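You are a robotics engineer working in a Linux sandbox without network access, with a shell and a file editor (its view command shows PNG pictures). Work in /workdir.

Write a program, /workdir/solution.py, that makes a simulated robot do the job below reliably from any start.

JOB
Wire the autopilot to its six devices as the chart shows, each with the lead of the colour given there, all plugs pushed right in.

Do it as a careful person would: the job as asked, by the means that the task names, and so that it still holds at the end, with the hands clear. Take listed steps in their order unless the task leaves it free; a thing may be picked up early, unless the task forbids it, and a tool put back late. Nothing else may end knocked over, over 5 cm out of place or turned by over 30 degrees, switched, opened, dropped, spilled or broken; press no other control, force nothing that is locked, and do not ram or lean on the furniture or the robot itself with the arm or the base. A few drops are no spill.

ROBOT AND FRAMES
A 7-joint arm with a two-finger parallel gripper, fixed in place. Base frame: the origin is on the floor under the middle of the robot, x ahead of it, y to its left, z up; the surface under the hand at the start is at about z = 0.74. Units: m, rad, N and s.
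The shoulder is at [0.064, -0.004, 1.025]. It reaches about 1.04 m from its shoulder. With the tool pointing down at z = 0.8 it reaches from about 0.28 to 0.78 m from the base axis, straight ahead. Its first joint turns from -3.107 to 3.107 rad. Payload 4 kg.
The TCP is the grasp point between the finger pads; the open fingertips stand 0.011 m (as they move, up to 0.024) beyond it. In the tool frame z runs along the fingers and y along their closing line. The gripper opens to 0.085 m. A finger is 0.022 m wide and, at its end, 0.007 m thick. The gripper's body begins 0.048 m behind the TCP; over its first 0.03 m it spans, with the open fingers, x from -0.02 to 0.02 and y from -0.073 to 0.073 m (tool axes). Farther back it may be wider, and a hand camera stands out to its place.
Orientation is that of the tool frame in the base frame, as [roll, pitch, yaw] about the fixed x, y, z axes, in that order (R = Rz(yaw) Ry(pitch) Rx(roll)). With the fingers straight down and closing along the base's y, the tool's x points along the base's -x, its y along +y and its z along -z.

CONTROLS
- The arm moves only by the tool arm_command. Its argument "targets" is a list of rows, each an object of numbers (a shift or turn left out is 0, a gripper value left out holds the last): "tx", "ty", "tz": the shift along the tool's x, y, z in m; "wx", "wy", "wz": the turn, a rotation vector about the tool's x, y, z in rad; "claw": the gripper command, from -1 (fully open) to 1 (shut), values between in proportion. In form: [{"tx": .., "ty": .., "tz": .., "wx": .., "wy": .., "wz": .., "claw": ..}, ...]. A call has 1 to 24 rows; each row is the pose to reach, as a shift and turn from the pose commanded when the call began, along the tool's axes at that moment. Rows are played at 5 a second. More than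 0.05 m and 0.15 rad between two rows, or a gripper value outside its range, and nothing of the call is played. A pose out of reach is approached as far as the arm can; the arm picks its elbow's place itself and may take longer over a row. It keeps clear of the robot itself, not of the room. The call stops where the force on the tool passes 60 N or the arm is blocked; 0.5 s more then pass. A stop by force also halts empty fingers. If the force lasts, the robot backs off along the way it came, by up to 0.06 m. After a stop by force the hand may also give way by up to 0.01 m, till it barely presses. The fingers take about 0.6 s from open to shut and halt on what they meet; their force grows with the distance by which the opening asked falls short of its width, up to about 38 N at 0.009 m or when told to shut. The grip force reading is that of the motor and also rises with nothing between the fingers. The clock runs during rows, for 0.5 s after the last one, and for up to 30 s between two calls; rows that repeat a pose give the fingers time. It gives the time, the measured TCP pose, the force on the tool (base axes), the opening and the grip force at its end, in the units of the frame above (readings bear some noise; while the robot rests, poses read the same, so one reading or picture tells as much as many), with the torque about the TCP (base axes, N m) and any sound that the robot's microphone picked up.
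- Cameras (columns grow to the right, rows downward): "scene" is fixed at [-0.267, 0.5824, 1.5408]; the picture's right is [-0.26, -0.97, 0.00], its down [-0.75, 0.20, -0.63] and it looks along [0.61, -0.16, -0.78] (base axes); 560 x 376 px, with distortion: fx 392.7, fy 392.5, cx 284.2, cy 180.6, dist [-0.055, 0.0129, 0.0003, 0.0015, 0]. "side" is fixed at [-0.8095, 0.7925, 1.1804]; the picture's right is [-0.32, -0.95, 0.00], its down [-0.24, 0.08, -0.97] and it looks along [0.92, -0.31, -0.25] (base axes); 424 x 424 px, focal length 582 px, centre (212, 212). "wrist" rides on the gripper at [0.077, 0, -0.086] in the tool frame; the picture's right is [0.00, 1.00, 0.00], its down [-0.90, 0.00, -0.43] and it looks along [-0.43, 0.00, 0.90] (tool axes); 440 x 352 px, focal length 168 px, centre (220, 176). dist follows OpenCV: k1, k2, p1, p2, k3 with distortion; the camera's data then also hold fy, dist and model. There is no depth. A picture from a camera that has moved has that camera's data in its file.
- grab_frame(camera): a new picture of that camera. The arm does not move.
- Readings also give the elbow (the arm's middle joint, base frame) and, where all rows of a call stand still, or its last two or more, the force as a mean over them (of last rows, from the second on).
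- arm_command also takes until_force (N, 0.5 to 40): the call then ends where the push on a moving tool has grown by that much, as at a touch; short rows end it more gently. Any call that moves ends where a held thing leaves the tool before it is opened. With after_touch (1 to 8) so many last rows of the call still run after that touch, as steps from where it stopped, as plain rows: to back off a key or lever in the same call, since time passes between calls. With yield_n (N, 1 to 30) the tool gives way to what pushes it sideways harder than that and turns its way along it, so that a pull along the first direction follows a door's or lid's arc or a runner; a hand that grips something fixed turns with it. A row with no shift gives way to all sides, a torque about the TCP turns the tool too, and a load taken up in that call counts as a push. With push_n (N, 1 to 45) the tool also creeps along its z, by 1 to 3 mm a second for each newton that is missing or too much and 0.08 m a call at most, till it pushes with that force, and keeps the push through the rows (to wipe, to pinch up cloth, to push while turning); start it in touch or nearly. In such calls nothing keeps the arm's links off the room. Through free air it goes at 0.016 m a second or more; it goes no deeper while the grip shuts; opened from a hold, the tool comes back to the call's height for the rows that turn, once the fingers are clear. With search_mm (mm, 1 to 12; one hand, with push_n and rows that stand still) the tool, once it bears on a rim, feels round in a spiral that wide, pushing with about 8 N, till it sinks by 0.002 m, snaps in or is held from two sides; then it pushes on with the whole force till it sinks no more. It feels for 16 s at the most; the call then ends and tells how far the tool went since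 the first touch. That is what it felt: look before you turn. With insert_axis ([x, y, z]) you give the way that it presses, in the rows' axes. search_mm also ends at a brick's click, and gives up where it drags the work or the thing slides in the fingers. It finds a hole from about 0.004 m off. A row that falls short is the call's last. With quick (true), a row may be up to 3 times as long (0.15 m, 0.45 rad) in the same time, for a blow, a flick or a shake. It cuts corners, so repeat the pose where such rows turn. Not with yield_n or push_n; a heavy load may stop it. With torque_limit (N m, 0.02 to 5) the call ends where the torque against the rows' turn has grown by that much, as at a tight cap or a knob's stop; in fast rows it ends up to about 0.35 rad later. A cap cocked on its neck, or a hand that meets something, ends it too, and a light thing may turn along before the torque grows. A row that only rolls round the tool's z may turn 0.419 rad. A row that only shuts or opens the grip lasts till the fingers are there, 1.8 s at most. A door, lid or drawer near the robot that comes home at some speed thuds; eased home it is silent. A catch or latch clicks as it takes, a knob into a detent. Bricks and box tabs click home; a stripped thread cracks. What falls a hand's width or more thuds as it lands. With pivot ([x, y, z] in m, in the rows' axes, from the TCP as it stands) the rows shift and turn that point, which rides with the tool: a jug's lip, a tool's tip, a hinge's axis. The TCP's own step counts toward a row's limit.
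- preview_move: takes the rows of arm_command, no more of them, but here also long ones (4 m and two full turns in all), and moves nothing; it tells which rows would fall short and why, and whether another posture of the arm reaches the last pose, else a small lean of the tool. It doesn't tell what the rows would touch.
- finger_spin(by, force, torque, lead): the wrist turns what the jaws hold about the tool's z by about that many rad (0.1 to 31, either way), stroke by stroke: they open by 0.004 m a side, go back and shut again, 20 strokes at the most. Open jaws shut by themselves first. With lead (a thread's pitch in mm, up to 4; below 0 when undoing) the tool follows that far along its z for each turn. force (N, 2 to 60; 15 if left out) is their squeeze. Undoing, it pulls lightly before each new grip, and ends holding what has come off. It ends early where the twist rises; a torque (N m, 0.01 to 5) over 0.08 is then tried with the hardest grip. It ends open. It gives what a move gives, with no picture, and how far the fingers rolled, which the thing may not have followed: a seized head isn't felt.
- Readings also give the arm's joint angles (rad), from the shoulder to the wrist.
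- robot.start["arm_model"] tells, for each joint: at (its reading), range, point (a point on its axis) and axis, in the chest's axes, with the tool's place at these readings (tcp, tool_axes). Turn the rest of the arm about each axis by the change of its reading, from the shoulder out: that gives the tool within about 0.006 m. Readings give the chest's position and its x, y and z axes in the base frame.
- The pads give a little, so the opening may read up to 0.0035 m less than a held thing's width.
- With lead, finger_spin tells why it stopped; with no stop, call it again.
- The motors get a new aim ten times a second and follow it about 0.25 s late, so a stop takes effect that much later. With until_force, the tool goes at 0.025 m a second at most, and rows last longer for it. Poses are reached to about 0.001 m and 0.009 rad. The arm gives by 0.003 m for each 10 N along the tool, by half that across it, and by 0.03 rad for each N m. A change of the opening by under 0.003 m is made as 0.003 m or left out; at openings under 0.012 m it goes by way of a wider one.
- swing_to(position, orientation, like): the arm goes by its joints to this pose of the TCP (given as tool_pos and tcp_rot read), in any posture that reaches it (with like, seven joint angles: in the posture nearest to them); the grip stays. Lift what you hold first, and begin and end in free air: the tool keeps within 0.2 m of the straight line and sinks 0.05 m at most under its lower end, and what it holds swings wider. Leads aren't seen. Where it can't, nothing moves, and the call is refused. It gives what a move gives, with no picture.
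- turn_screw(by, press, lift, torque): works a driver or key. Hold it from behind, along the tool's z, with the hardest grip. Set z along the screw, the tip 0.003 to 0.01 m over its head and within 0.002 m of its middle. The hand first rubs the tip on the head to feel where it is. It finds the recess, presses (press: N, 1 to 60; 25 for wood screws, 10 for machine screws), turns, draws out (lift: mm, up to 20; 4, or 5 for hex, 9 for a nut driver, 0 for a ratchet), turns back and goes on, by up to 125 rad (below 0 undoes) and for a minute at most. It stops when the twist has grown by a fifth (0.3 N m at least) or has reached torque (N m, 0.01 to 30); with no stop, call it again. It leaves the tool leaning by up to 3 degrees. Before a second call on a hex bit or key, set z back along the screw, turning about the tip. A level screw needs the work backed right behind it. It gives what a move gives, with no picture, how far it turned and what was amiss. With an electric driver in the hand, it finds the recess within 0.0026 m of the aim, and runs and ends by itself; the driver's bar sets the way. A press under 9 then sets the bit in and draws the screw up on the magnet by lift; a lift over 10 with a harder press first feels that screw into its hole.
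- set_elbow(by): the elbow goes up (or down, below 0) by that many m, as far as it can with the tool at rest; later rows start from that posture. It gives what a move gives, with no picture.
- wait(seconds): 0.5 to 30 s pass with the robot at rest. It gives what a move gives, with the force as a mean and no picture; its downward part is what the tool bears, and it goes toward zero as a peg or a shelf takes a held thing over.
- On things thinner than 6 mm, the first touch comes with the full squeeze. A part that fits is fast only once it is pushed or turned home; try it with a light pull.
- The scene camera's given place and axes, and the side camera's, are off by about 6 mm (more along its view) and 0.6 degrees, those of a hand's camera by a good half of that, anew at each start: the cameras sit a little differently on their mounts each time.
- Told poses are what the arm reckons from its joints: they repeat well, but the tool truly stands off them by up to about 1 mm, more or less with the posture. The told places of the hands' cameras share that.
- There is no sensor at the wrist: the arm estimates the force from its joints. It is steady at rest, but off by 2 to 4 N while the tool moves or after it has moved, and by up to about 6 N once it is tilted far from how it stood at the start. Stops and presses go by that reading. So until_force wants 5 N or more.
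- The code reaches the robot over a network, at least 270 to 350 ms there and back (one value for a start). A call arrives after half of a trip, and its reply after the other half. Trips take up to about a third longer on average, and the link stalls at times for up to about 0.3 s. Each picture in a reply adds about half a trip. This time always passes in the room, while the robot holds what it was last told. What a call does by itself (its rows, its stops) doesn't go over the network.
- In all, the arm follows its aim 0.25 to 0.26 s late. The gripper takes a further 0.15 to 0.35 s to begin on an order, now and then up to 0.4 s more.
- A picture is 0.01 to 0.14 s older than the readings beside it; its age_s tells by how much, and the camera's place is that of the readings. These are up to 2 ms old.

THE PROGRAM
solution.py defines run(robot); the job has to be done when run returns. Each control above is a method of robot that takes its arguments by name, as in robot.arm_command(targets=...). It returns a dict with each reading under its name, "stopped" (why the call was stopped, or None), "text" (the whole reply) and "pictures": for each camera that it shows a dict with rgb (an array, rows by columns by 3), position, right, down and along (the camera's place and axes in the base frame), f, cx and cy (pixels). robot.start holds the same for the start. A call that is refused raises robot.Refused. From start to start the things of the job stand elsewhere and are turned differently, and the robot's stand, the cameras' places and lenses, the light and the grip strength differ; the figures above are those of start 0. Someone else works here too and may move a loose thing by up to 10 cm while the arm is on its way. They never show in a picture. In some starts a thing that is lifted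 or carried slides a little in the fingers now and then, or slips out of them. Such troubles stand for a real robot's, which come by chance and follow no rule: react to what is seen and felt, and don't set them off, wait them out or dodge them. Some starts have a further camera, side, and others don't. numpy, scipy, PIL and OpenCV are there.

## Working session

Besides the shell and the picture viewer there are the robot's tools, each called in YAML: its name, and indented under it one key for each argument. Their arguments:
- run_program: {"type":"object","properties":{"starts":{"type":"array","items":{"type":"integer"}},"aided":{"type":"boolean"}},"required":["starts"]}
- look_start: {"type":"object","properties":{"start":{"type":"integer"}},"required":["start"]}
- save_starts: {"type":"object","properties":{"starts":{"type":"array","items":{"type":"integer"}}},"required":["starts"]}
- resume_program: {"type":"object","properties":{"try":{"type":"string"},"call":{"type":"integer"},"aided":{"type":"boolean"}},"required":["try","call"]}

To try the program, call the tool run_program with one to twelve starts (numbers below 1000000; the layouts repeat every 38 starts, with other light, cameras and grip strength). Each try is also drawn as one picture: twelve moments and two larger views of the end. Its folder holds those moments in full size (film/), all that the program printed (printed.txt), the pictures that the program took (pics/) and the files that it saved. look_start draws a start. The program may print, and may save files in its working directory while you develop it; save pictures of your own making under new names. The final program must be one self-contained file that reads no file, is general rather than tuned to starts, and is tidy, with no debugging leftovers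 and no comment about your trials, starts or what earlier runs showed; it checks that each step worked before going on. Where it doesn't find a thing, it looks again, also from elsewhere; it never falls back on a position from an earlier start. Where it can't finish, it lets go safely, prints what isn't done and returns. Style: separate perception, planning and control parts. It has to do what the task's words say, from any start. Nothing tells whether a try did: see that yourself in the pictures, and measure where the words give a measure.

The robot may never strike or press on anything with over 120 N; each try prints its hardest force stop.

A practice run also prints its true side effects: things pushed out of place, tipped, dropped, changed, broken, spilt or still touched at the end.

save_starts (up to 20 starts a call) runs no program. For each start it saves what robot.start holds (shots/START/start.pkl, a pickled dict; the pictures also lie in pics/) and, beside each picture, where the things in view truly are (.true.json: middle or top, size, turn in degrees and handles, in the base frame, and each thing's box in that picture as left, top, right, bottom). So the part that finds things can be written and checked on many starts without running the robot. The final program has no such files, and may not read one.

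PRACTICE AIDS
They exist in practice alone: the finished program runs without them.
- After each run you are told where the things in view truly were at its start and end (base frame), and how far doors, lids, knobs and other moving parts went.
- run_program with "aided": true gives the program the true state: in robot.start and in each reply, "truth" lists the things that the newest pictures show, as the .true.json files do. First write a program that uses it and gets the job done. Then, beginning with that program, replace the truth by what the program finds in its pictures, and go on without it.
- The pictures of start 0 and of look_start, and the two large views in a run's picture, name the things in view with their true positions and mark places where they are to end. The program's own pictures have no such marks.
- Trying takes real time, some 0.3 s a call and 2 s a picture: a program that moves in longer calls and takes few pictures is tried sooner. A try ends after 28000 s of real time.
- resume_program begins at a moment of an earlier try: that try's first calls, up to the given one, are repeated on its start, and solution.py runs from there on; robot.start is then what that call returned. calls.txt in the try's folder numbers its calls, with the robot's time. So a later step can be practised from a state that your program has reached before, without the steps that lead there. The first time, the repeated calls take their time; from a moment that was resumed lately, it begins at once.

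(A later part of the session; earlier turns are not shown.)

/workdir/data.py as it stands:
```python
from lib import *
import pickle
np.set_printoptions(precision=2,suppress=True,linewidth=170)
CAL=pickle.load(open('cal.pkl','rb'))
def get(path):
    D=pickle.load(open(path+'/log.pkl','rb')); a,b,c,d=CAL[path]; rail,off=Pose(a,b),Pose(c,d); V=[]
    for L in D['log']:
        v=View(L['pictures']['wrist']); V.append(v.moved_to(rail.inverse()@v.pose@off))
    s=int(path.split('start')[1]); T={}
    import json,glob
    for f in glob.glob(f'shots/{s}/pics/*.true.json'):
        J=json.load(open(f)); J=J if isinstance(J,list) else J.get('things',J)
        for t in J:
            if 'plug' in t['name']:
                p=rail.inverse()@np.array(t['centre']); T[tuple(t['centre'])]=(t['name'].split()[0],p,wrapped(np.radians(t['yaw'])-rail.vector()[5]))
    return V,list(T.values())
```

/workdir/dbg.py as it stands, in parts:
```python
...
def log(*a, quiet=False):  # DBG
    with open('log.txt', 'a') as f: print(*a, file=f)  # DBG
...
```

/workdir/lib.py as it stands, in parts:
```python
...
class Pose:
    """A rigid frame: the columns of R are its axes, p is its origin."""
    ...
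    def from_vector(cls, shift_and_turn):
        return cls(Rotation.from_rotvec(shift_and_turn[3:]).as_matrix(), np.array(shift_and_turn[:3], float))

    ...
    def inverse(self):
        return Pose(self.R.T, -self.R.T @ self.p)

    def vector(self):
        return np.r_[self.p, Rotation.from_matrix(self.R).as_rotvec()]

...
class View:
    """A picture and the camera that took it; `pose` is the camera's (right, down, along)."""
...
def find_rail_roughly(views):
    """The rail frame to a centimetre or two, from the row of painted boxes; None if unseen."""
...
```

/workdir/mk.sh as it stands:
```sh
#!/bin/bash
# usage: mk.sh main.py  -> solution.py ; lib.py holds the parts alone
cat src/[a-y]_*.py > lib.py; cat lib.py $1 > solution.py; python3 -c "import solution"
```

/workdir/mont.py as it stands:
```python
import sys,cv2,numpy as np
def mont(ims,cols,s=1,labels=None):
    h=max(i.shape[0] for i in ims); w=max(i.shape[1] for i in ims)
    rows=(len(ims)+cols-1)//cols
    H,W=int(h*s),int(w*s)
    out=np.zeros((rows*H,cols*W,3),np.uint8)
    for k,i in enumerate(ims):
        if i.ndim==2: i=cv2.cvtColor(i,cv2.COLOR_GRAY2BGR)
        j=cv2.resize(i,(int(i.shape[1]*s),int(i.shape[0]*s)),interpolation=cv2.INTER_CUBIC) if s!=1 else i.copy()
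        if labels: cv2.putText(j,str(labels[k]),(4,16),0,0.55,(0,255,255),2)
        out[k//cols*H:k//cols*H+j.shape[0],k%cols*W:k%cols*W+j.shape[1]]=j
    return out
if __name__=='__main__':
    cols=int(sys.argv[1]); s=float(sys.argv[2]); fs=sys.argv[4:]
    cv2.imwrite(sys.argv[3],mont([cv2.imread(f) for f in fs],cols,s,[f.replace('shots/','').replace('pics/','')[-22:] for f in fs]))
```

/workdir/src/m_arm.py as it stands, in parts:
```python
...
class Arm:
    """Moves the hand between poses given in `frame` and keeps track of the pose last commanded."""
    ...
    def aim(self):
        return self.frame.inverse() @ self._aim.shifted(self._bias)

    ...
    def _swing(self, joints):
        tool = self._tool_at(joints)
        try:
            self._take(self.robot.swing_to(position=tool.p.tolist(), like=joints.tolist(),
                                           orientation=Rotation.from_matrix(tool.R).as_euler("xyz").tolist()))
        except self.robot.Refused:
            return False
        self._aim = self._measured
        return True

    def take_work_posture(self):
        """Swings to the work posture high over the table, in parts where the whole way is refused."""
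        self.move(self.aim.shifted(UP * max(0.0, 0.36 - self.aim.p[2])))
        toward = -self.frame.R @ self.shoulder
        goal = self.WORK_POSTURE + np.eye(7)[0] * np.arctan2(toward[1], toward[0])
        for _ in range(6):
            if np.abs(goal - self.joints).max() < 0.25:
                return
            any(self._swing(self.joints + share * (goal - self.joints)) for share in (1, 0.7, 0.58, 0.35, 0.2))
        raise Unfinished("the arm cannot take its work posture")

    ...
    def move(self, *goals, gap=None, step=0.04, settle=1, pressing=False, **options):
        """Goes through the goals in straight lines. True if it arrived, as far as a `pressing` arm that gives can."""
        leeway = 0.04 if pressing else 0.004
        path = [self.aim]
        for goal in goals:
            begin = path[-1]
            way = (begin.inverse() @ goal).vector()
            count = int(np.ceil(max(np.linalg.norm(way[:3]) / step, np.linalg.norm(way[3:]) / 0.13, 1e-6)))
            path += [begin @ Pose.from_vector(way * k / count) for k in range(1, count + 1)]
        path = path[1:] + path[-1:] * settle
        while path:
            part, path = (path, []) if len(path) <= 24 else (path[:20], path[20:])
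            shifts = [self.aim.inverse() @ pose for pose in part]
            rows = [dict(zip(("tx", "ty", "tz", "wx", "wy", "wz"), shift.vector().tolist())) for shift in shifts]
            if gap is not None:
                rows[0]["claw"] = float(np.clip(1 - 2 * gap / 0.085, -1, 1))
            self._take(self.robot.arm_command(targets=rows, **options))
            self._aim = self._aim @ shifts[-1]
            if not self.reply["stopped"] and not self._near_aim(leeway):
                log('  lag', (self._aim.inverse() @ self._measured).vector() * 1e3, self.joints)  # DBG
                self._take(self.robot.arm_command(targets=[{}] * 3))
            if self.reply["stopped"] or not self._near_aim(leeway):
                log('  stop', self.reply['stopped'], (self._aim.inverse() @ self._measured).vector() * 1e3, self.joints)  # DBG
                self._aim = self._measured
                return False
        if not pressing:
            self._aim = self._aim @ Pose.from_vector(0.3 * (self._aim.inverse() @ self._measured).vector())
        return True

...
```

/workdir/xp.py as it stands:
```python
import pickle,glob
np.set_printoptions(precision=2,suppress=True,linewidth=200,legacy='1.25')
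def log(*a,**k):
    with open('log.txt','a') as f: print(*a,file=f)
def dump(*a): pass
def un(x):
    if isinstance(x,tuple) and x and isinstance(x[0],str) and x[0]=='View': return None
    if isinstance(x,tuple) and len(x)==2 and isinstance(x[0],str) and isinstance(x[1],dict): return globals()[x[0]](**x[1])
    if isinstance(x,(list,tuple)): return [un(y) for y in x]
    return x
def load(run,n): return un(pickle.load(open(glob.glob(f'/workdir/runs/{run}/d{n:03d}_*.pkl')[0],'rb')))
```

```bash
cd /workdir; cat > lg.sh <<'EOF'
#!/bin/bash
grep -v '^      \[d' runs/$1/log.txt | grep -v '^   [a-z]* \[(' | grep -v '^seated {}' | sed 's/array(//g; s/  */ /g' | cut -c1-${2:-170}
EOF
chmod +x lg.sh; cat runs/013_start9/calls.txt | head -30 | tr '\n' ';'; echo; ./lg.sh 013_start22 | grep -v '^inspect' | head -150
```

```text
1 1.4 s arm_command;2 8.1 s swing_to;3 11.4 s swing_to;4 14.3 s swing_to;5 17.0 s swing_to;6 19.5 s swing_to;7 22.3 s swing_to;
COMP 0.25
rail [ 480.81 539.06 739.7 0. 0. -785.53] cam [-3.68 -1.38 0.46 -1.39 -1.48 0.27] 0.19699613195311372
== 40s blue port A [-144.58 -104.4 ] -0.0
grasp [ 0. -4.5 -3.9] 0.1 0.028 0.0
 again [0.44 0.58 0. ] -0.01 0.75 q [ 1.69 1.05 1.06 1.34 2.2 -1.17 0.2 ]
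 gap 0.0168 at [-0.24 0.19 0.3 ] [-1.06 1.91 0.2 ]
 carried True None [-0.5 0.21 -0.4 ] 0.0168 [ 1.44 1.17 1. 1.07 2.19 -1.23 0.22]
 before [-0.66 -7. 0.19] rot [ 0.06 -0.02 0.07] F [0. 0. 0.] ('true', [ 1.03, -7.66, 0.3 ]), 90, 0.0)
 in [-0.18 2.17 0.46] rot [-0.46 0.2 0.04] F [ 2.05 -8.56 5.3 ] ('true', [1.03, 0.82, 0.3 ]), 89, 0.0)
 push [-0.35 4.07 -0.12] rot [-0.74 0.2 0.04] F [ 0.85 -14.14 3.1 ] ('true', [1.03, 3.65, 0.3 ]), 89, 0.0)
 push [-0.21 4.04 0.02] rot [-1.32 0.2 0.04] F [ 0.92 -21.43 3.8 ] ('true', [1.03, 3.65, 0.3 ]), 89, 0.0)
 push [ 0.17 8.36 -0.09] rot [-1.32 0.09 0.08] F [ 1.42 -21.07 3.4 ] heard: snap ('true', [1.03, 7.89, 0.3 ]), 89, 0.0)
 relaxed [-0.49 -4.03 0.9 ]
== 90s blue GPS [-186.67 -104.24] 0.0
 lag [ 1.5 -3.87 0.15 3.26 -0.01 -3.31] [ 1.62 1.22 1.01 0.67 2.25 -1.44 -0.28]
grasp [ 0. -4.5 -2.55] 0.22 0.028 0.0
 lag [-4.22 9.44 1.28 -4.95 3. -1.58] [ 1.83 0.94 1.08 1.53 2.23 -0.99 0.2 ]
 stop None [-4.6 9.55 1.48 -3.51 5. 0.37] [ 1.83 0.94 1.08 1.52 2.23 -0.99 0.2 ]
cannot reach [ 1.83 0.94 1.08 1.52 2.23 -0.99 0.2 ]
== 113s blue GPS [-186.3 -104. ] -0.01
grasp [ 0. -4.5 -2.55] 0.22 0.028 0.0
 again [ 0.55 -0.28 0. ] -0.01 0.74 q [ 1.82 1.02 1.05 1.45 2.2 -0.98 0.13]
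 gap 0.0171 at [ 0.02 0.34 -0.39] [ 0.57 1.13 -0.8 ]
 carried True None [ 0.64 0.64 -0.6 ] 0.0168 [ 1.66 1.26 1.03 0.81 2.21 -1.21 -0.2 ]
 before [-0.52 -8.52 -0.03] rot [-0.11 -0.09 0.29] F [0. 0. 0.] ('true', [ 0.87, -9.1 , 0.3 ]), 90, 0.0)
 in [-0.35 1.91 0.7 ] rot [-0.46 -0.2 0.15] F [ 1.49 -8.27 3.8 ] ('true', [0.87, 0.79, 0.3 ]), 89, 0.0)
 push [ 0.09 3.79 -0.23] rot [-0.86 -0.31 0.12] F [ 3.54 -10.75 4. ] ('true', [0.87, 3.62, 0.3 ]), 89, 0.0)
 push [-0.33 7.9 0.3 ] rot [-0.69 -0.09 -0.12] F [-1.06 -9.26 1. ] heard: snap ('true', [0.87, 7.87, 0.3 ]), 89, 0.0)
 relaxed [ 0.99 -2.26 0.9 ]
== 162s orange AIRSPEED [ 27.52 -29.7 ] 0.09
grasp [ 0. -4.5 -3.9] 0.1 0.024 0.0
 again [1.2 0.79 0. ] -0.06 0.66 q [ 1.28 1.06 0.96 1.19 2.25 -1.19 0.54]
 gap 0.0133 at [-0.6 0.27 0.53] [-1.13 0.71 1.3 ]
 carried True None [-1.56 -0.71 -1. ] 0.0128 [ 0.95 1.12 0.92 1.12 2.22 -1.19 0.7 ]
 before [ 0.8 -9.05 -0.17] rot [-0.06 0.09 -0.32] F [0. 0. 0.] 
 in [ 0.76 2.88 -0.1 ] rot [-0.11 0.09 -0.09] F [ 1.56 -4.95 1.7 ] 
 push [0.57 4.57 0.01] rot [-0.52 0.21 -0.08] F [ 1.42 -11.17 3.7 ] 
 push [ 0.42 9.48 -0.25] rot [-0.63 0.21 -0.08] F [ 0.99 -9.62 3.3 ] heard: snap 
 relaxed [-0.57 0.71 -0.7 ]
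 lag [-66.45 -22.64 2.11 -0. 1. 0. ] [ 0.94 1.15 0.94 1.06 2.21 -1.23 0.68]
 stop None [-66.45 -22.64 2.11 -0. 1. 0. ] [ 0.94 1.15 0.94 1.06 2.21 -1.23 0.68]
== 212s red port E [139.23 -39.68] -0.4
grasp [ 0. -4.5 -3.9] 0.1 0.024 0.0
 again [-0.23 0.24 0. ] 0.01 0.75 q [ 1.17 1.09 1.05 1.23 2.19 -1.22 0.23]
 gap 0.0133 at [ 0.29 -0.44 0.19] [-1.27 3.68 0.1 ]
 carried True None [0.85 0.42 1.2 ] 0.0133 [ 1.25 1.11 0.95 1.19 2.23 -1.16 0.47]
 before [-0.09 -7.64 -0.42] rot [-0.06 -0.43 0.09] F [0. 0. 0.] 
 in [ 0.18 1.92 -0.3 ] rot [-0.4 -0.09 0.01] F [-2.97 -9.48 2.8 ] 
 push [ 0.26 3.15 -0.15] rot [-0.92 -0.2 -0.06] F [ -0.63 -14.78 2.2 ] 
 push [ 0.35 4.09 -0.42] rot [-1.26 -0.2 -0.11] F [ -2.26 -19.23 4.5 ] 
 push [ 0.16 8.02 -0.45] rot [-1.32 -0.21 0. ] F [ -1.2 -21.43 3.8 ] heard: snap 
 relaxed [-1.77 -3.32 2.4 ]
== 261s red POWER [172.03 -59.75] -0.49
grasp [ 0. -4.5 -0.4] 0.1 0.024 11.1
draw aside [ 0. -8. -1.17] 0.049 0.013 2.4 to [-30. -25. 0.] -0.46
 again [0.19 1.05 0. ] -0.07 0.79 q [ 1.1 1.1 1.06 1.2 2.21 -1.3 0.21]
 gap 0.0133 at [-0.06 0.1 0.25] [0.85 0.85 1.7 ]
 lag [-5.07 4.44 -2.69 0.79 0. 0.4 ] [ 1.19 1.1 1.05 1.29 2.19 -1.23 0.2 ]
 stop None [-5.24 4.46 -2.51 0.79 0. 0.4 ] [ 1.19 1.1 1.05 1.29 2.19 -1.23 0.2 ]
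== 298s red POWER [136.98 -63.4 ] -0.3
grasp [-0. -4.5 -3.9] 0.1 0.024 0.0
 again [-0.45 0.1 0. ] 0.03 0.77 q [ 1.2 1.04 1.04 1.35 2.2 -1.16 0.39]
 gap 0.0133 at [ 0.38 -0.17 -0.12] [-0.5 1.2 -0.9]
 carried True None [-0.28 0.57 0.7 ] 0.0133 [ 0.83 1.16 0.93 1.02 2.21 -1.24 0.77]
 before [-0.31 -7.95 0.4 ] rot [-0.23 -0.09 0.01] F [0. 0. 0.] 
 in [0.3 2.97 0.84] rot [-0.34 0.09 -0.09] F [-2.12 -6.08 1. ] 
 push [0.31 4.14 0.7 ] rot [-0.63 0.21 -0.19] F [ -2.19 -11.53 2.8 ] 
 push [0.22 8.06 0.55] rot [-0.74 0.09 -0.2 ] F [ -1.06 -12.8 4.3 ] heard: snap 
 relaxed [-2.26 -3.54 1.3 ]
== 347s green port B [ 274.36 -120.87] 0.56
grasp [ 0. -4.5 -3.9] 0.1 0.028 0.0
 again [ 0.55 -1.08 0. ] 0.0 0.81 q [ 0.82 0.95 0.84 1.39 2.3 -1.13 1.54]
 gap 0.0168 at [-0.14 -0.54 0.61] [-1.84 0.42 0.9 ]
 carried True None [-2.69 0.99 1.1 ] 0.0168 [ 1.4 1.14 0.97 1.12 2.22 -1.19 0.28]
 before [ 1.28 -8.56 -0.37] rot [-0.11 -0.2 -0.12] F [0. 0. 0.] ('true', [ 1.68, -9.78, 0.3 ]), 90, 0.0)
 in [0.51 2.48 0.25] rot [-0.52 -0.09 -0.1 ] F [ 2.19 -7.99 3.4 ] ('true', [1.68, 1.53, 0.3 ]), 90, 0.0)
 push [ 0.52 3.82 -0.05] rot [-1.03 -0.09 -0.1 ] F [ 2.34 -13.65 3.5 ] ('true', [1.68, 2.95, 0.3 ]), 89, 0.0)
 push [ 0.41 9.04 -0.34] rot [-1.26 -0.03 0.02] F [ 0.99 -15.98 4.4 ] heard: snap ('true', [0.97, 7.9 , 0.3 ]), 89, 0.0)
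 lag [-94.86 17.15 4.93 -2.34 1. -1.99] [ 1.41 1.13 0.98 1.15 2.21 -1.21 0.3 ]
 stop None [-95.23 17.94 5.12 -2.34 1. -1.99] [ 1.41 1.13 0.98 1.15 2.21 -1.21 0.3 ]
 relaxed [0.64 1.49 0.2 ]
== 409s green RADIO [ 229.44 -117.84] -1.29
grasp [ 0. -9.5 -2.81] 0.2 0.028 19.4
draw aside [ 0. 8. -4.67] 0.037 0.017 12.4 to [30. 0. 0.] -1.33
 again [-0.89 0.95 0. ] 0.04 0.81 q [ 1.07 1.12 1.21 1.34 2.11 -1.33 -0.42]
 gap 0.0171 at [0.31 0.26 1.82] [-1.41 2.4 4.1 ]
== 445s green RADIO [ 235.64 -147.47] -1.35
grasp [ 0. -4.5 -2.81] 0.2 0.028 0.7
 again [-0.3 -1.44 0. ] 0.02 0.74 q [ 1.29 1.12 1.31 1.58 2.12 -1.15 -0.42]
 gap 0.0168 at [-0.32 -0.02 0.25] [0.14 1.41 1.2 ]
 carried True None [-0.71 3.11 0.4 ] 0.0171 [ 1.11 1.06 0.93 1.34 2.13 -1.02 0.75]
 before [-0.02 -7.19 -0.05] rot [ 0.12 0.2 -0.23] F [0. 0. 0.] ('true', [ 0.79, -9.05, 0.3 ]), 90, -1.0)
 in [ 0.34 2.82 -0.31] rot [-0.4 0.32 -0.21] F [-0.56 -9.76 1.1 ] ('true', [1.5 , 1.56, 0.3 ]), 90, -1.0)
 push [ 0.41 3.87 -0.28] rot [-0.63 0.26 -0.22] F [ -0.78 -15.2 2.5 ] ('true', [1.5 , 2.97, 0.3 ]), 89, -1.0)
 push [ 0.22 8.74 -0.85] rot [-0.63 0.2 -0.23] F [ -0.28 -11.17 0.5 ] heard: snap ('true', [0.79, 7.92, 0.3 ]), 89, -1.0)
 relaxed [-0.57 0.85 -0.9 ]
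 lag [-74.97 -24.81 13.54 -1. -3. -0.01] [ 1.19 0.94 1. 1.42 2.19 -1.08 0.75]
 stop None [-75.01 -25.51 13.95 -1. -1. -0. ] [ 1.19 0.94 1. 1.42 2.19 -1.08 0.75]
== 496s green port B [-48.87 -37.94] 0.65
grasp [ 0. -4.5 -1.75] 0.3 0.028 1.4
 again [0.92 0.46 0. ] 0.03 0.79 q [ 1.33 0.93 0.8 1.47 2.1 -0.93 1.21]
 gap 0.0171 at [0.4 0.02 0.54] [-0.28 3.96 0.2 ]
 carried True None [0.14 3.82 0. ] 0.0168 [ 1.51 1.06 0.98 1.43 2.08 -0.87 0.47]
 before [-0.41 -7.51 -0.17] rot [-0. 0.09 0.05] F [0. 0. 0.] ('true', [ 0.98, -9.07, 0.3 ]), 90, 0.0)
 in [0.22 2.74 0.02] rot [-0.4 0.09 0.05] F [ -0.78 -10.54 2.1 ] ('true', [0.97, 0.83, 0.3 ]), 90, 0.0)
 push [ 0.05 4.17 -0.38] rot [-0.69 0.09 0.05] F [ -0.85 -15.98 3.4 ] ('true', [0.97, 2.24, 0.3 ]), 90, 0.0)
 push [ 0. 5.36 -0.67] rot [-1.09 -0.03 -0.11] F [ 0.29 -20.65 4.6 ] ('true', [0.97, 3.65, 0.3 ]), 89, 0.0)
 push [ 0.11 9.61 -0.34] rot [-1.2 0.03 0.03] F [ 0.71 -17.96 2.9 ] heard: snap ('true', [0.97, 7.9 , 0.3 ]), 89, 0.0)
 relaxed [-0.28 -1.41 0.3 ]
== 544s orange port F [-10.04 -33.23] 0.38
grasp [ 0. -4.5 -2.81] 0.2 0.024 0.9
 again [0.66 1.38 0. ] -0.01 0.71 q [ 1.23 0.91 0.65 1.36 2.4 -0.92 0.76]
 gap 0.0128 at [ 0.05 0.13 -0.07] [-0.28 1.27 1. ]
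 carried True None [ 0.28 1.13 -0.5 ] 0.0128 [ 1.15 0.98 0.73 1.35 2.34 -0.88 0.54]
 before [ 0.43 -7.63 0.22] rot [ 0.23 -0.09 0. ] F [0. 0. 0.] 
 in [0.21 3.37 0.67] rot [-0.23 0.2 -0.06] F [-0.14 -6.51 4.8 ] 
 push [0.33 4.45 0.69] rot [-0.74 0.2 -0.29] F [ 1.56 -11.31 4.2 ] 
 push [0.13 7.37 0.12] rot [-1.26 0.26 -0.22] F [ 0.5 -15.63 3.7 ] 
 lag [ 59.55 -19.44 -10.96 -5.38 35.98 6.68] [ 1.12 1.03 0.74 1.21 2.36 -1. 0.47]
 stop None [ 59.78 -19.84 -10.89 -6.92 33.99 3.74] [ 1.12 1.03 0.74 1.21 2.36 -1. 0.47]
 push [-0.05 8.6 -0.24] rot [-1.95 0.43 -0.13] F [ 0.71 -31.25 7.7 ] heard: snap 
 relaxed [ 1.98 -30.69 8.1 ]
 lag [-16.34 2.1 0.5 6.63 -34.99 -2.11] [ 1.14 0.95 0.78 1.18 2.4 -1.06 0.44]
 stop None [-15.85 1.82 0.82 6.63 -34.99 -2.11] [ 1.14 0.95 0.78 1.19 2.4 -1.06 0.44]
== 595s orange AIRSPEED [190.43 -38.05] -0.54
grasp [ 1.2 -4.5 -1.75] 0.3 0.019 2.6
 again [-0.24 0.37 0. ] -0.03 0.73 q [ 1.17 0.93 0.88 1.51 2.3 -0.77 0.19]
 gap 0.0128 at [ 0.07 -0.62 -0.01] [ 0.14 1.41 -0.3 ]
 carried True None [-0.92 1.48 -1.7 ] 0.0128 [ 0.87 0.93 0.6 1.42 2.29 -0.75 0.84]
 before [ 0.48 -8.21 -0.55] rot [-0.11 0.09 0.05] F [0. 0. 0.] 
 in [0.33 1.87 0.58] rot [-0.4 0.09 0.05] F [-1.34 -6.86 6. ] 
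 push [0.27 3.23 0.78] rot [-0.92 0.2 0.08] F [ -0.64 -10.11 4.7 ] 
 push [0.23 4.25 0.71] rot [-1.2 0.25 -0.14] F [ -0.14 -16.69 6.8 ] 
 push [0.14 8.54 0.68] rot [-1.26 0.31 0.11] F [ 1.06 -17.04 5.3 ] heard: snap 
 relaxed [-0.78 -2.9 1.8 ]
== 641s yellow RECEIVER [ 24.6 -78.37] -0.01
grasp [ 1.2 -4.5 -3.9] 0.1 0.023 16.6
draw aside [ 0. -8. -4.67] 0.028 0.017 13.6 to [-30. -25. 0.] 0.7
 again [ 0.25 -0.54 0. ] -0.0 0.59 q [ 1.04 0.91 0.41 1.23 2.74 -1.07 1.5 ]
 stop stopped in row 3: the force on the tool changed by as much as was asked; the commanded pose now lies on the row's line, as far along as the tool got [ 0.01 -0.47 -1
 touched [ 0.44 0.36 10.83]
== 670s yellow RECEIVER [ 24.48 -78.34] -0.0
grasp [ 1.2 -4.5 -3.9] 0.1 0.023 16.4
draw aside [ 0. -8. -4.67] 0.028 0.017 13.6 to [-45. -40. 0.] 1.29
 again [ 0.13 -0.95 0. ] 0.0 0.58 q [ 1.06 0.92 0.44 1.22 2.72 -1.08 1.5 ]
 stop stopped in row 2: the force on the tool changed by as much as was asked; the commanded pose now lies on the row's line, as far along as the tool got [ 0.11 0.43 -10
 touched [ 0.3 -0.53 10.63]
== 698s yellow RECEIVER [ 24.46 -78.38] -0.0
grasp [-1.2 -4.5 -3.9] 0.1 0.023 16.1
draw aside [ 0. -32.5 -5.67] 0.018 0.004 1.3 to [ -0. -25. 0.] -0.04
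```

```bash
cd /workdir && python3 - <<'EOF'
s=open('src/m_arm.py').read()
s=s.replace('''            shifts = [self.aim.inverse() @ pose for pose in part]
            rows = [dict(zip(("tx", "ty", "tz", "wx", "wy", "wz"), shift.vector().tolist())) for shift in shifts]
''','''            shifts = [(self.aim.inverse() @ pose).vector() for pose in part]
            rows = [dict(zip(("tx", "ty", "tz", "wx", "wy", "wz"), shift.tolist())) for shift in shifts]
''').replace('self._aim = self._aim @ shifts[-1]','self._aim = self._aim @ Pose.from_vector(shifts[-1])')
s=s.replace('''        except self.robot.Refused:
            return False
''','''        except self.robot.Refused as e:
            log('refused', joints, e)  # DBG
            return False
        log('swung', joints, self.joints)  # DBG
''')
open('src/m_arm.py','w').write(s)
EOF
cat xp.py - > e6.py <<'EOF'
def run(robot):
    arm=Arm(robot); arm.frame=find_rail_roughly([View(p) for p in robot.start['pictures'].values()])
    log(arm.joints, robot.start['arm_model']['range'])
    try: arm.take_work_posture()
    except Unfinished: pass
EOF
./mk.sh e6.py; python3 - <<'EOF'
import pickle,numpy as np
np.set_printoptions(precision=2,suppress=True,linewidth=200)
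for s in range(38):
    d=pickle.load(open(f'/workdir/shots/{s}/start.pkl','rb'))
    print(s,np.array(d['joint angles']),np.array(d['tool_pos']),np.round(d['chest position'][2],3))
EOF
```

```text
0 [ 0.74  0.42  0.01  1.26 -0.01  1.46  2.41] [0.42 0.33 1.06] 1.025
1 [ 1.49  0.24 -0.    1.36  0.    1.54  1.65] [0.09 0.41 1.12] 1.025
2 [ 0.93  0.27 -0.04  1.41  0.01  1.46  2.17] [0.3  0.35 1.09] 1.025
3 [ 1.02  0.26  0.14  1.37 -0.04  1.52  2.25] [0.31 0.34 1.11] 1.025
4 [ 1.42  0.33 -0.    1.4   0.    1.41  1.72] [0.13 0.44 1.06] 1.025
5 [ 0.22  0.22  0.62  1.36 -0.13  1.59 -2.75] [ 0.45 -0.1   1.13] 1.025
6 [ 0.52  0.47 -0.2   1.28  0.09  1.4   2.43] [0.46 0.3  1.04] 1.025
7 [ 0.1   0.39  0.72  1.4  -0.25  1.45 -2.53] [ 0.48 -0.17  1.06] 1.025
8 [ 1.17  0.29 -0.04  1.39  0.01  1.46  1.94] [0.22 0.4  1.08] 1.025
9 [ 1.58  0.14 -0.02  1.48  0.    1.52  1.54] [0.05 0.37 1.12] 1.025
10 [ 1.08  0.3  -0.01  1.52  0.    1.32  2.05] [0.26 0.38 1.04] 1.025
11 [ 0.91  0.05 -0.01  1.56  0.    1.53  2.22] [0.26 0.27 1.12] 1.025
12 [ 0.48  0.28 -0.27  1.45  0.07  1.42  2.39] [0.39 0.26 1.07] 1.025
13 [ 0.83  0.32  0.01  1.43 -0.01  1.4   2.33] [0.36 0.32 1.06] 1.025
14 [ 0.58  0.45 -0.13  1.22  0.06  1.47  2.44] [0.45 0.3  1.06] 1.025
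15 [ 0.39  0.46 -0.3   1.24  0.14  1.46  2.46] [0.47 0.27 1.06] 1.025
16 [ 0.26  0.24 -0.35  1.37  0.08  1.54  2.55] [0.41 0.2  1.12] 1.025
17 [-1.57  0.15  0.02  1.6  -0.    1.39 -1.55] [ 0.06 -0.37  1.07] 1.025
18 [-0.8   0.23  0.01  1.59 -0.    1.32 -2.33] [ 0.34 -0.29  1.05] 1.025
19 [ 1.48  0.22 -0.42  1.61  0.09  1.33  1.23] [-0.04  0.37  1.05] 1.025
20 [ 1.34  0.34  0.01  1.35 -0.    1.45  1.81] [0.17 0.44 1.07] 1.025
21 [ 1.64  0.16 -0.02  1.56  0.    1.42  1.48] [0.03 0.37 1.08] 1.025
22 [ 2.31 -0.66  1.42  1.61  0.65  1.64  2.26] [0.43 0.07 1.08] 1.025
23 [ 1.5   0.2  -0.39  1.51  0.07  1.44  1.25] [-0.03  0.38  1.09] 1.025
24 [ 0.75  0.55  1.64  1.4  -0.56  1.76 -2.35] [ 0.45 -0.07  1.13] 1.025
25 [ 1.01  0.07 -0.02  1.5   0.    1.57  2.11] [0.23 0.29 1.14] 1.025
26 [ 0.75  0.26 -0.08  1.47  0.02  1.41  2.31] [0.35 0.3  1.07] 1.025
27 [ 0.58  0.46 -0.13  1.27  0.06  1.41  2.43] [0.45 0.31 1.04] 1.025
28 [ 1.2   0.32 -0.04  1.51  0.01  1.31  1.91] [0.21 0.41 1.03] 1.025
29 [ 1.13  0.31 -0.01  1.52  0.    1.31  2.  ] [0.24 0.39 1.04] 1.025
30 [ 1.12  0.08 -0.    1.51  0.    1.56  2.02] [0.21 0.31 1.13] 1.025
31 [ 0.91  0.27 -0.01  1.41  0.    1.46  2.23] [0.32 0.34 1.09] 1.025
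32 [ 0.87  0.05 -0.01  1.54  0.    1.55  2.26] [0.27 0.26 1.13] 1.025
33 [ 1.61  0.14 -0.02  1.48  0.    1.52  1.51] [0.04 0.37 1.12] 1.025
34 [ 0.92  0.27 -0.01  1.5   0.    1.38  2.21] [0.31 0.34 1.06] 1.025
35 [-0.43  0.47  0.43  1.28 -0.19  1.44 -2.29] [ 0.44 -0.31  1.05] 1.025
36 [ 0.31  0.22  0.63  1.36 -0.13  1.61 -2.84] [ 0.46 -0.07  1.13] 1.025
37 [ 1.    0.29 -0.05  1.51  0.01  1.34  2.09] [0.27 0.37 1.05] 1.025
```

run_program:
  starts: [9]
  aided: true

```text
start 9: the program ran to its end; ended at 21 s after 26 calls; force stops 0; side effects: none; picture: runs/014_start9/film.png
truly, at the start (base frame, m): blue lead middle [0.152, 0.52, 0.743]; blue plug middle [0.233, 0.606, 0.746], turned -38.0 degrees; blue plug middle [0.194, 0.624, 0.746], turned -32.0 degrees; yellow lead middle [0.303, 0.327, 0.742]; yellow plug middle [0.382, 0.411, 0.746], turned -33.0 degrees; yellow plug middle [0.346, 0.433, 0.746], turned -33.0 degrees; white lead middle [0.012, 0.658, 0.741]; white plug middle [0.128, 0.659, 0.746], turned -79.0 degrees; white plug middle [0.12, 0.7, 0.746], turned -79.0 degrees; green lead middle [0.475, 0.171, 0.742]; green plug middle [0.538, 0.268, 0.746], turned -44.0 degrees; green plug middle [0.568, 0.239, 0.746], turned -44.0 degrees; orange lead middle [0.182, 0.493, 0.743]; orange plug middle [0.277, 0.557, 0.746], turned -64.0 degrees; orange plug middle [0.295, 0.521, 0.746], turned -68.0 degrees; red lead middle [0.32, 0.216, 0.742]
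truly, at the end (base frame, m): blue lead middle [0.152, 0.52, 0.743]; blue plug middle [0.233, 0.606, 0.746], turned -38.0 degrees; blue plug middle [0.194, 0.624, 0.746], turned -32.0 degrees; yellow lead middle [0.303, 0.327, 0.742]; yellow plug middle [0.382, 0.411, 0.746], turned -33.0 degrees; yellow plug middle [0.346, 0.433, 0.746], turned -33.0 degrees; white lead middle [0.012, 0.658, 0.741]; white plug middle [0.128, 0.659, 0.746], turned -79.0 degrees; white plug middle [0.12, 0.7, 0.746], turned -79.0 degrees; green lead middle [0.475, 0.171, 0.742]; green plug middle [0.538, 0.268, 0.746], turned -44.0 degrees; green plug middle [0.568, 0.239, 0.746], turned -44.0 degrees; orange lead middle [0.182, 0.493, 0.743]; orange plug middle [0.277, 0.557, 0.746], turned -64.0 degrees; orange plug middle [0.295, 0.521, 0.746], turned -68.0 degrees; red lead middle [0.32, 0.216, 0.742]
```

```bash
cd /workdir && cut -c1-260 runs/014_start9/log.txt | head -16; cat t_kin.py | head -40
```

```text
[ 1.58  0.14 -0.02  1.48  0.    1.52  1.54] [[-3.05433, 3.05433], [-2.19911, 2.19911], [-3.05433, 3.05433], [0.03491, 2.53073], [-3.05433, 3.05433], [-2.04204, 2.04204], [-3.05433, 3.05433]]
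refused [ 1.84  0.51  1.4   1.34  2.55 -1.51  0.5 ] it found no way there; nothing moved
refused [ 1.76  0.4   0.97  1.38  1.79 -0.6   0.81] it found no way there; nothing moved
swung [ 1.73  0.36  0.8   1.4   1.48 -0.24  0.94] [ 1.67  0.34  0.7   1.4   1.51 -0.19  0.94]
refused [ 1.84  0.51  1.4   1.34  2.55 -1.51  0.5 ] it found no way there; nothing moved
refused [ 1.79  0.46  1.19  1.36  2.24 -1.11  0.63] it found no way there; nothing moved
refused [ 1.77  0.44  1.11  1.36  2.11 -0.96  0.69] it found no way there; nothing moved
swung [ 1.73  0.4   0.95  1.38  1.87 -0.65  0.79] [ 1.7   0.39  0.89  1.38  1.89 -0.62  0.79]
refused [ 1.84  0.51  1.4   1.34  2.55 -1.51  0.5 ] it found no way there; nothing moved
refused [ 1.8   0.47  1.25  1.35  2.35 -1.24  0.59] it found no way there; nothing moved
refused [ 1.78  0.46  1.18  1.36  2.27 -1.14  0.62] it found no way there; nothing moved
swung [ 1.75  0.43  1.07  1.37  2.12 -0.93  0.69] [ 1.72  0.41  1.01  1.36  2.15 -0.92  0.67]
refused [ 1.84  0.51  1.4   1.34  2.55 -1.51  0.5 ] it found no way there; nothing moved
refused [ 1.81  0.48  1.28  1.35  2.43 -1.33  0.55] it found no way there; nothing moved
refused [ 1.79  0.47  1.24  1.35  2.38 -1.26  0.57] it found no way there; nothing moved
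swung [ 1.76  0.45  1.15  1.35  2.29 -1.12  0.61] [ 1.75  0.43  1.11  1.36  2.32 -1.11  0.6 ]
import pickle, numpy as np
from scipy.spatial.transform import Rotation as Rot
from scipy.optimize import least_squares
from base import tool_rot
np.set_printoptions(precision=3,suppress=True,linewidth=170)
def fk(st,q,elbow=False):
    m=st['arm_model']; p=np.array(m['tcp']); R=np.array(m['tool_axes']).T; e=np.array(m['point'][3])
    for i in range(6,-1,-1):
        a=np.array(m['axis'][i]); T=Rot.from_rotvec(a/np.linalg.norm(a)*(q[i]-m['at'][i])).as_matrix(); c=np.array(m['point'][i])
        p=c+T@(p-c); R=T@R
        if i<3: e=c+T@(e-c)
    A=np.array(st['chest axes']).T
    return (A@p+st['chest position'],A@R)+((A@e+st['chest position'],) if elbow else ())
def ik(st,p,R,q0,q3):
    def r(q):
        P,Q=fk(st,q); return np.r_[(P-p)*3,Rot.from_matrix(Q@R.T).as_rotvec(),q[2]-q3]
    s=least_squares(r,q0); return s.x,s.cost
if __name__=='__main__':
    q=np.array([0,.4,0,1.3,0,1.4,0])
    for s in range(0,38,3):
        st=pickle.load(open(f'shots/{s}/start.pkl','rb'))
        print(s,np.array(st['joint angles']),np.array(st['chest position']),fk(st,q)[0],np.array(st['tool_pos']),fk(st,q)[1][:,0])
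    st=pickle.load(open(f'shots/0/start.pkl','rb'))
    for q3 in (-.6,.6):
      for r,z,t,y in ((.5,1.15,.0,0),(.5,.95,.2,0),(.38,.77,.15,0),(.5,.77,.15,0),(.5,.77,.15,1.2),(.5,.77,.15,-1.2),(.65,.8,.2,0),(.78,.8,.2,0),(.82,.8,.3,0),(.5,.85,.6,0)):
        q,c=ik(st,np.array([r,0,z]),tool_rot([np.cos(y),np.sin(y)],t),np.array([0,.6,q3,1.5,-np.sign(q3)*2.6,-1,0]),q3)
        print(q3,(r,z,t,y),q,round(c,6),fk(st,q,1)[2])
```

```bash
cd /workdir && python3 - <<'EOF'
s=open('src/m_arm.py').read()
s=s.replace('''        for _ in range(6):
            if np.abs(goal - self.joints).max() < 0.25:
                return
            any(self._swing(self.joints + share * (goal - self.joints)) for share in (1, 0.7, 0.58, 0.35, 0.2))
''','''        for _ in range(8):
            any(self._swing(self.joints + share * (goal - self.joints)) for share in (1, 0.7, 0.58, 0.35, 0.2))
            if np.abs(goal - self.joints).max() < 0.6:
                return
''')
open('src/m_arm.py','w').write(s)
EOF
./mk.sh dbg.py; cat > t25.py <<'EOF'
from data import *
from mont import mont
ims=[]
for s in (0,4,17,22):
    V,_=get(f'runs/010_start{s}'); v=V[0]
    ims.append(np.uint8(v.rgb[::-1,::-1,::-1]*255)[60:352,40:400])
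cv2.imwrite('v/a.png',mont(ims,2,2))
EOF
python3 t25.py
```

```text
(no output)
```

View /workdir/v/a.png

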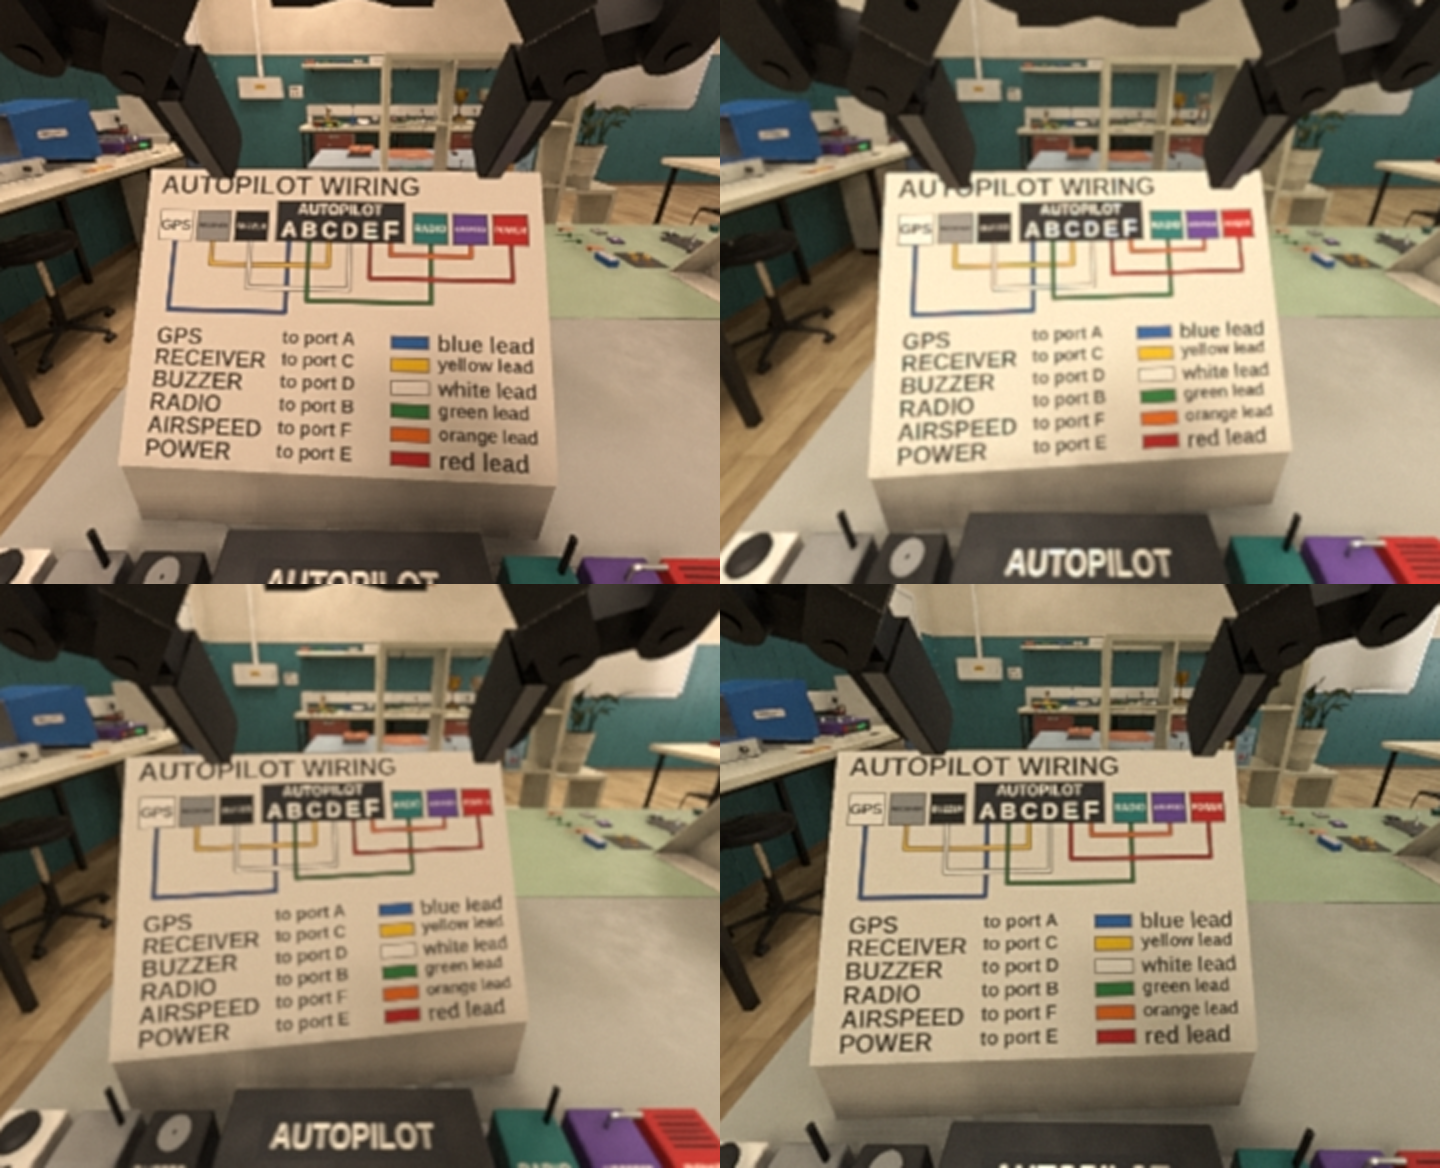

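run_program:
  starts: [5,0,9,22]
  aided: true

```text
start 5: the program ran to its end; ended at 990 s after 580 calls; force stops 0; side effects: none; picture: runs/015_start5/film.png
truly, at the start (base frame, m): blue lead middle [0.375, 0.19, 0.742]; blue plug middle [0.468, 0.124, 0.746], turned -115.0 degrees; blue plug middle [0.486, 0.162, 0.746], turned -115.0 degrees; yellow lead middle [0.374, -0.038, 0.742]; yellow plug middle [0.481, -0.081, 0.746], turned -101.0 degrees; yellow plug middle [0.489, -0.039, 0.746], turned -101.0 degrees; white lead middle [0.382, 0.351, 0.742]; white plug middle [0.473, 0.28, 0.746], turned -117.0 degrees; white plug middle [0.492, 0.317, 0.746], turned -117.0 degrees; green lead middle [0.383, -0.324, 0.742]; green plug middle [0.483, -0.268, 0.746], turned -71.0 degrees; green plug middle [0.496, -0.308, 0.746], turned -71.0 degrees; orange lead middle [0.43, 0.062, 0.742]; orange plug middle [0.543, 0.082, 0.746], turned -90.0 degrees; orange plug middle [0.543, 0.04, 0.746], turned -90.0 degrees; red lead middle [0.367, -0.124, 0.742]
truly, at the end (base frame, m): blue lead middle [0.461, 0.171, 0.758]; blue plug middle [0.562, 0.075, 0.776], turned -91.0 degrees; blue plug middle [0.562, 0.27, 0.776], turned -89.0 degrees; yellow lead middle [0.462, 0.106, 0.758]; yellow plug middle [0.562, 0.007, 0.776], turned -91.0 degrees; yellow plug middle [0.562, 0.205, 0.776], turned -89.0 degrees; white lead middle [0.457, 0.058, 0.758]; white plug middle [0.562, -0.027, 0.776], turned -91.0 degrees; white plug middle [0.562, 0.14, 0.776], turned -90.0 degrees; green lead middle [0.464, -0.069, 0.761]; green plug middle [0.561, 0.04, 0.776], turned -86.0 degrees; green plug middle [0.562, -0.16, 0.777], turned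 -91.0 degrees; orange lead middle [0.455, -0.152, 0.756]; orange plug middle [0.562, -0.095, 0.776], turned -90.0 degrees; orange plug middle [0.562, -0.225, 0.776], turned -91.0 degrees; red lead middle [0.466, -0.175, 0.761]
seated 12 {'white': 1, 'green': 5, 'red': 1}

start 0: the program ran to its end; ended at 1220 s after 716 calls; force stops 0; side effects: none; picture: runs/015_start0/film.png
truly, at the start (base frame, m): blue lead middle [0.16, 0.445, 0.744]; blue plug middle [0.201, 0.554, 0.746], turned -9.0 degrees; blue plug middle [0.159, 0.559, 0.746], turned -9.0 degrees; yellow lead middle [0.244, 0.422, 0.743]; yellow plug middle [0.359, 0.419, 0.746], turned -79.0 degrees; yellow plug middle [0.353, 0.46, 0.746], turned -81.0 degrees; white lead middle [-0.003, 0.528, 0.742]; white plug middle [0.103, 0.574, 0.746], turned -56.0 degrees; white plug middle [0.079, 0.609, 0.746], turned -56.0 degrees; green lead middle [0.42, 0.144, 0.744]; green plug middle [0.488, 0.237, 0.746], turned -42.0 degrees; green plug middle [0.497, 0.221, 0.746], turned -40.0 degrees; orange lead middle [0.209, 0.389, 0.744]; orange plug middle [0.233, 0.499, 0.747], turned -26.0 degrees; orange plug middle [0.277, 0.487, 0.747], turned -23.0 degrees; red lead middle [0.387, 0.193, 0.742]
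truly, at the end (base frame, m): blue lead middle [0.169, 0.555, 0.757]; blue plug middle [0.309, 0.557, 0.776], turned -46.0 degrees; blue plug middle [0.171, 0.694, 0.776], turned -45.0 degrees; yellow lead middle [0.247, 0.478, 0.759]; yellow plug middle [0.397, 0.372, 0.746], turned -90.0 degrees; yellow plug middle [0.217, 0.648, 0.776], turned -45.0 degrees; white lead middle [0.247, 0.47, 0.757]; white plug middle [0.381, 0.484, 0.776], turned -46.0 degrees; white plug middle [0.263, 0.603, 0.776], turned -45.0 degrees; green lead middle [0.336, 0.389, 0.757]; green plug middle [0.333, 0.532, 0.776], turned -44.0 degrees; green plug middle [0.475, 0.39, 0.776], turned -46.0 degrees; orange lead middle [0.384, 0.374, 0.764]; orange plug middle [0.429, 0.437, 0.776], turned -48.0 degrees; orange plug middle [0.52, 0.345, 0.776], turned -48.0 degrees; red lead middle [0.422, 0.314, 0.754]
seated 11 {'blue': 3, 'yellow': 8, 'green': 4}

start 9: the program ran to its end; ended at 1048 s after 633 calls; force stops 0; side effects: none; picture: runs/015_start9/film.png
truly, at the start (base frame, m): blue lead middle [0.152, 0.52, 0.743]; blue plug middle [0.233, 0.606, 0.746], turned -38.0 degrees; blue plug middle [0.194, 0.624, 0.746], turned -32.0 degrees; yellow lead middle [0.303, 0.327, 0.742]; yellow plug middle [0.382, 0.411, 0.746], turned -33.0 degrees; yellow plug middle [0.346, 0.433, 0.746], turned -33.0 degrees; white lead middle [0.012, 0.658, 0.741]; white plug middle [0.128, 0.659, 0.746], turned -79.0 degrees; white plug middle [0.12, 0.7, 0.746], turned -79.0 degrees; green lead middle [0.475, 0.171, 0.742]; green plug middle [0.538, 0.268, 0.746], turned -44.0 degrees; green plug middle [0.568, 0.239, 0.746], turned -44.0 degrees; orange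 lead middle [0.182, 0.493, 0.743]; orange plug middle [0.277, 0.557, 0.746], turned -64.0 degrees; orange plug middle [0.295, 0.521, 0.746], turned -68.0 degrees; red lead middle [0.32, 0.216, 0.742]
truly, at the end (base frame, m): blue lead middle [0.141, 0.533, 0.752]; blue plug middle [0.27, 0.45, 0.748], turned -86.0 degrees; blue plug middle [0.171, 0.694, 0.776], turned -44.0 degrees; yellow lead middle [0.334, 0.341, 0.742]; yellow plug middle [0.352, 0.449, 0.746], turned 3.0 degrees; yellow plug middle [0.312, 0.459, 0.746], turned 11.0 degrees; white lead middle [0.012, 0.658, 0.741]; white plug middle [0.128, 0.659, 0.746], turned -79.0 degrees; white plug middle [0.12, 0.7, 0.746], turned -79.0 degrees; green lead middle [0.335, 0.391, 0.756]; green plug middle [0.333, 0.532, 0.776], turned -44.0 degrees; green plug middle [0.475, 0.39, 0.776], turned -46.0 degrees; orange lead middle [0.358, 0.305, 0.751]; orange plug middle [0.222, 0.415, 0.746], turned 28.0 degrees; orange plug middle [0.521, 0.345, 0.776], turned -46.0 degrees; red lead middle [0.419, 0.312, 0.759]
seated 6 {'yellow': 3, 'red': 2, 'orange': 5, 'blue': 5}

start 22: the program ran to its end; ended at 1028 s after 622 calls; force stops 0; side effects: none; picture: runs/015_start22/film.png
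truly, at the start (base frame, m): blue lead middle [0.213, 0.505, 0.742]; blue plug middle [0.309, 0.568, 0.746], turned -46.0 degrees; blue plug middle [0.279, 0.599, 0.746], turned -46.0 degrees; yellow lead middle [0.367, 0.379, 0.742]; yellow plug middle [0.457, 0.452, 0.746], turned -38.0 degrees; yellow plug middle [0.424, 0.478, 0.746], turned -37.0 degrees; white lead middle [0.264, 0.624, 0.742]; white plug middle [0.363, 0.62, 0.746], turned -23.0 degrees; white plug middle [0.324, 0.636, 0.746], turned -23.0 degrees; green lead middle [0.589, 0.148, 0.742]; green plug middle [0.59, 0.263, 0.746], turned -11.0 degrees; green plug middle [0.631, 0.255, 0.746], turned -11.0 degrees; orange lead middle [0.394, 0.425, 0.743]; orange plug middle [0.45, 0.526, 0.746], turned -40.0 degrees; orange plug middle [0.483, 0.499, 0.746], turned -40.0 degrees; red lead middle [0.457, 0.353, 0.742]
truly, at the end (base frame, m): blue lead middle [0.275, 0.59, 0.757]; blue plug middle [0.415, 0.592, 0.776], turned -46.0 degrees; blue plug middle [0.277, 0.73, 0.776], turned -44.0 degrees; yellow lead middle [0.322, 0.543, 0.758]; yellow plug middle [0.463, 0.544, 0.776], turned -46.0 degrees; yellow plug middle [0.323, 0.684, 0.776], turned -44.0 degrees; white lead middle [0.356, 0.538, 0.754]; white plug middle [0.487, 0.52, 0.776], turned -45.0 degrees; white plug middle [0.344, 0.635, 0.746], turned 55.0 degrees; green lead middle [0.44, 0.426, 0.76]; green plug middle [0.439, 0.568, 0.776], turned -44.0 degrees; green plug middle [0.581, 0.425, 0.777], turned -46.0 degrees; orange lead middle [0.504, 0.35, 0.756]; orange plug middle [0.535, 0.471, 0.776], turned -45.0 degrees; orange plug middle [0.627, 0.38, 0.776], turned -46.0 degrees; red lead middle [0.529, 0.341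, 0.764]
seated 11 {'blue': 2, 'yellow': 1, 'white': 9, 'green': 3}
```

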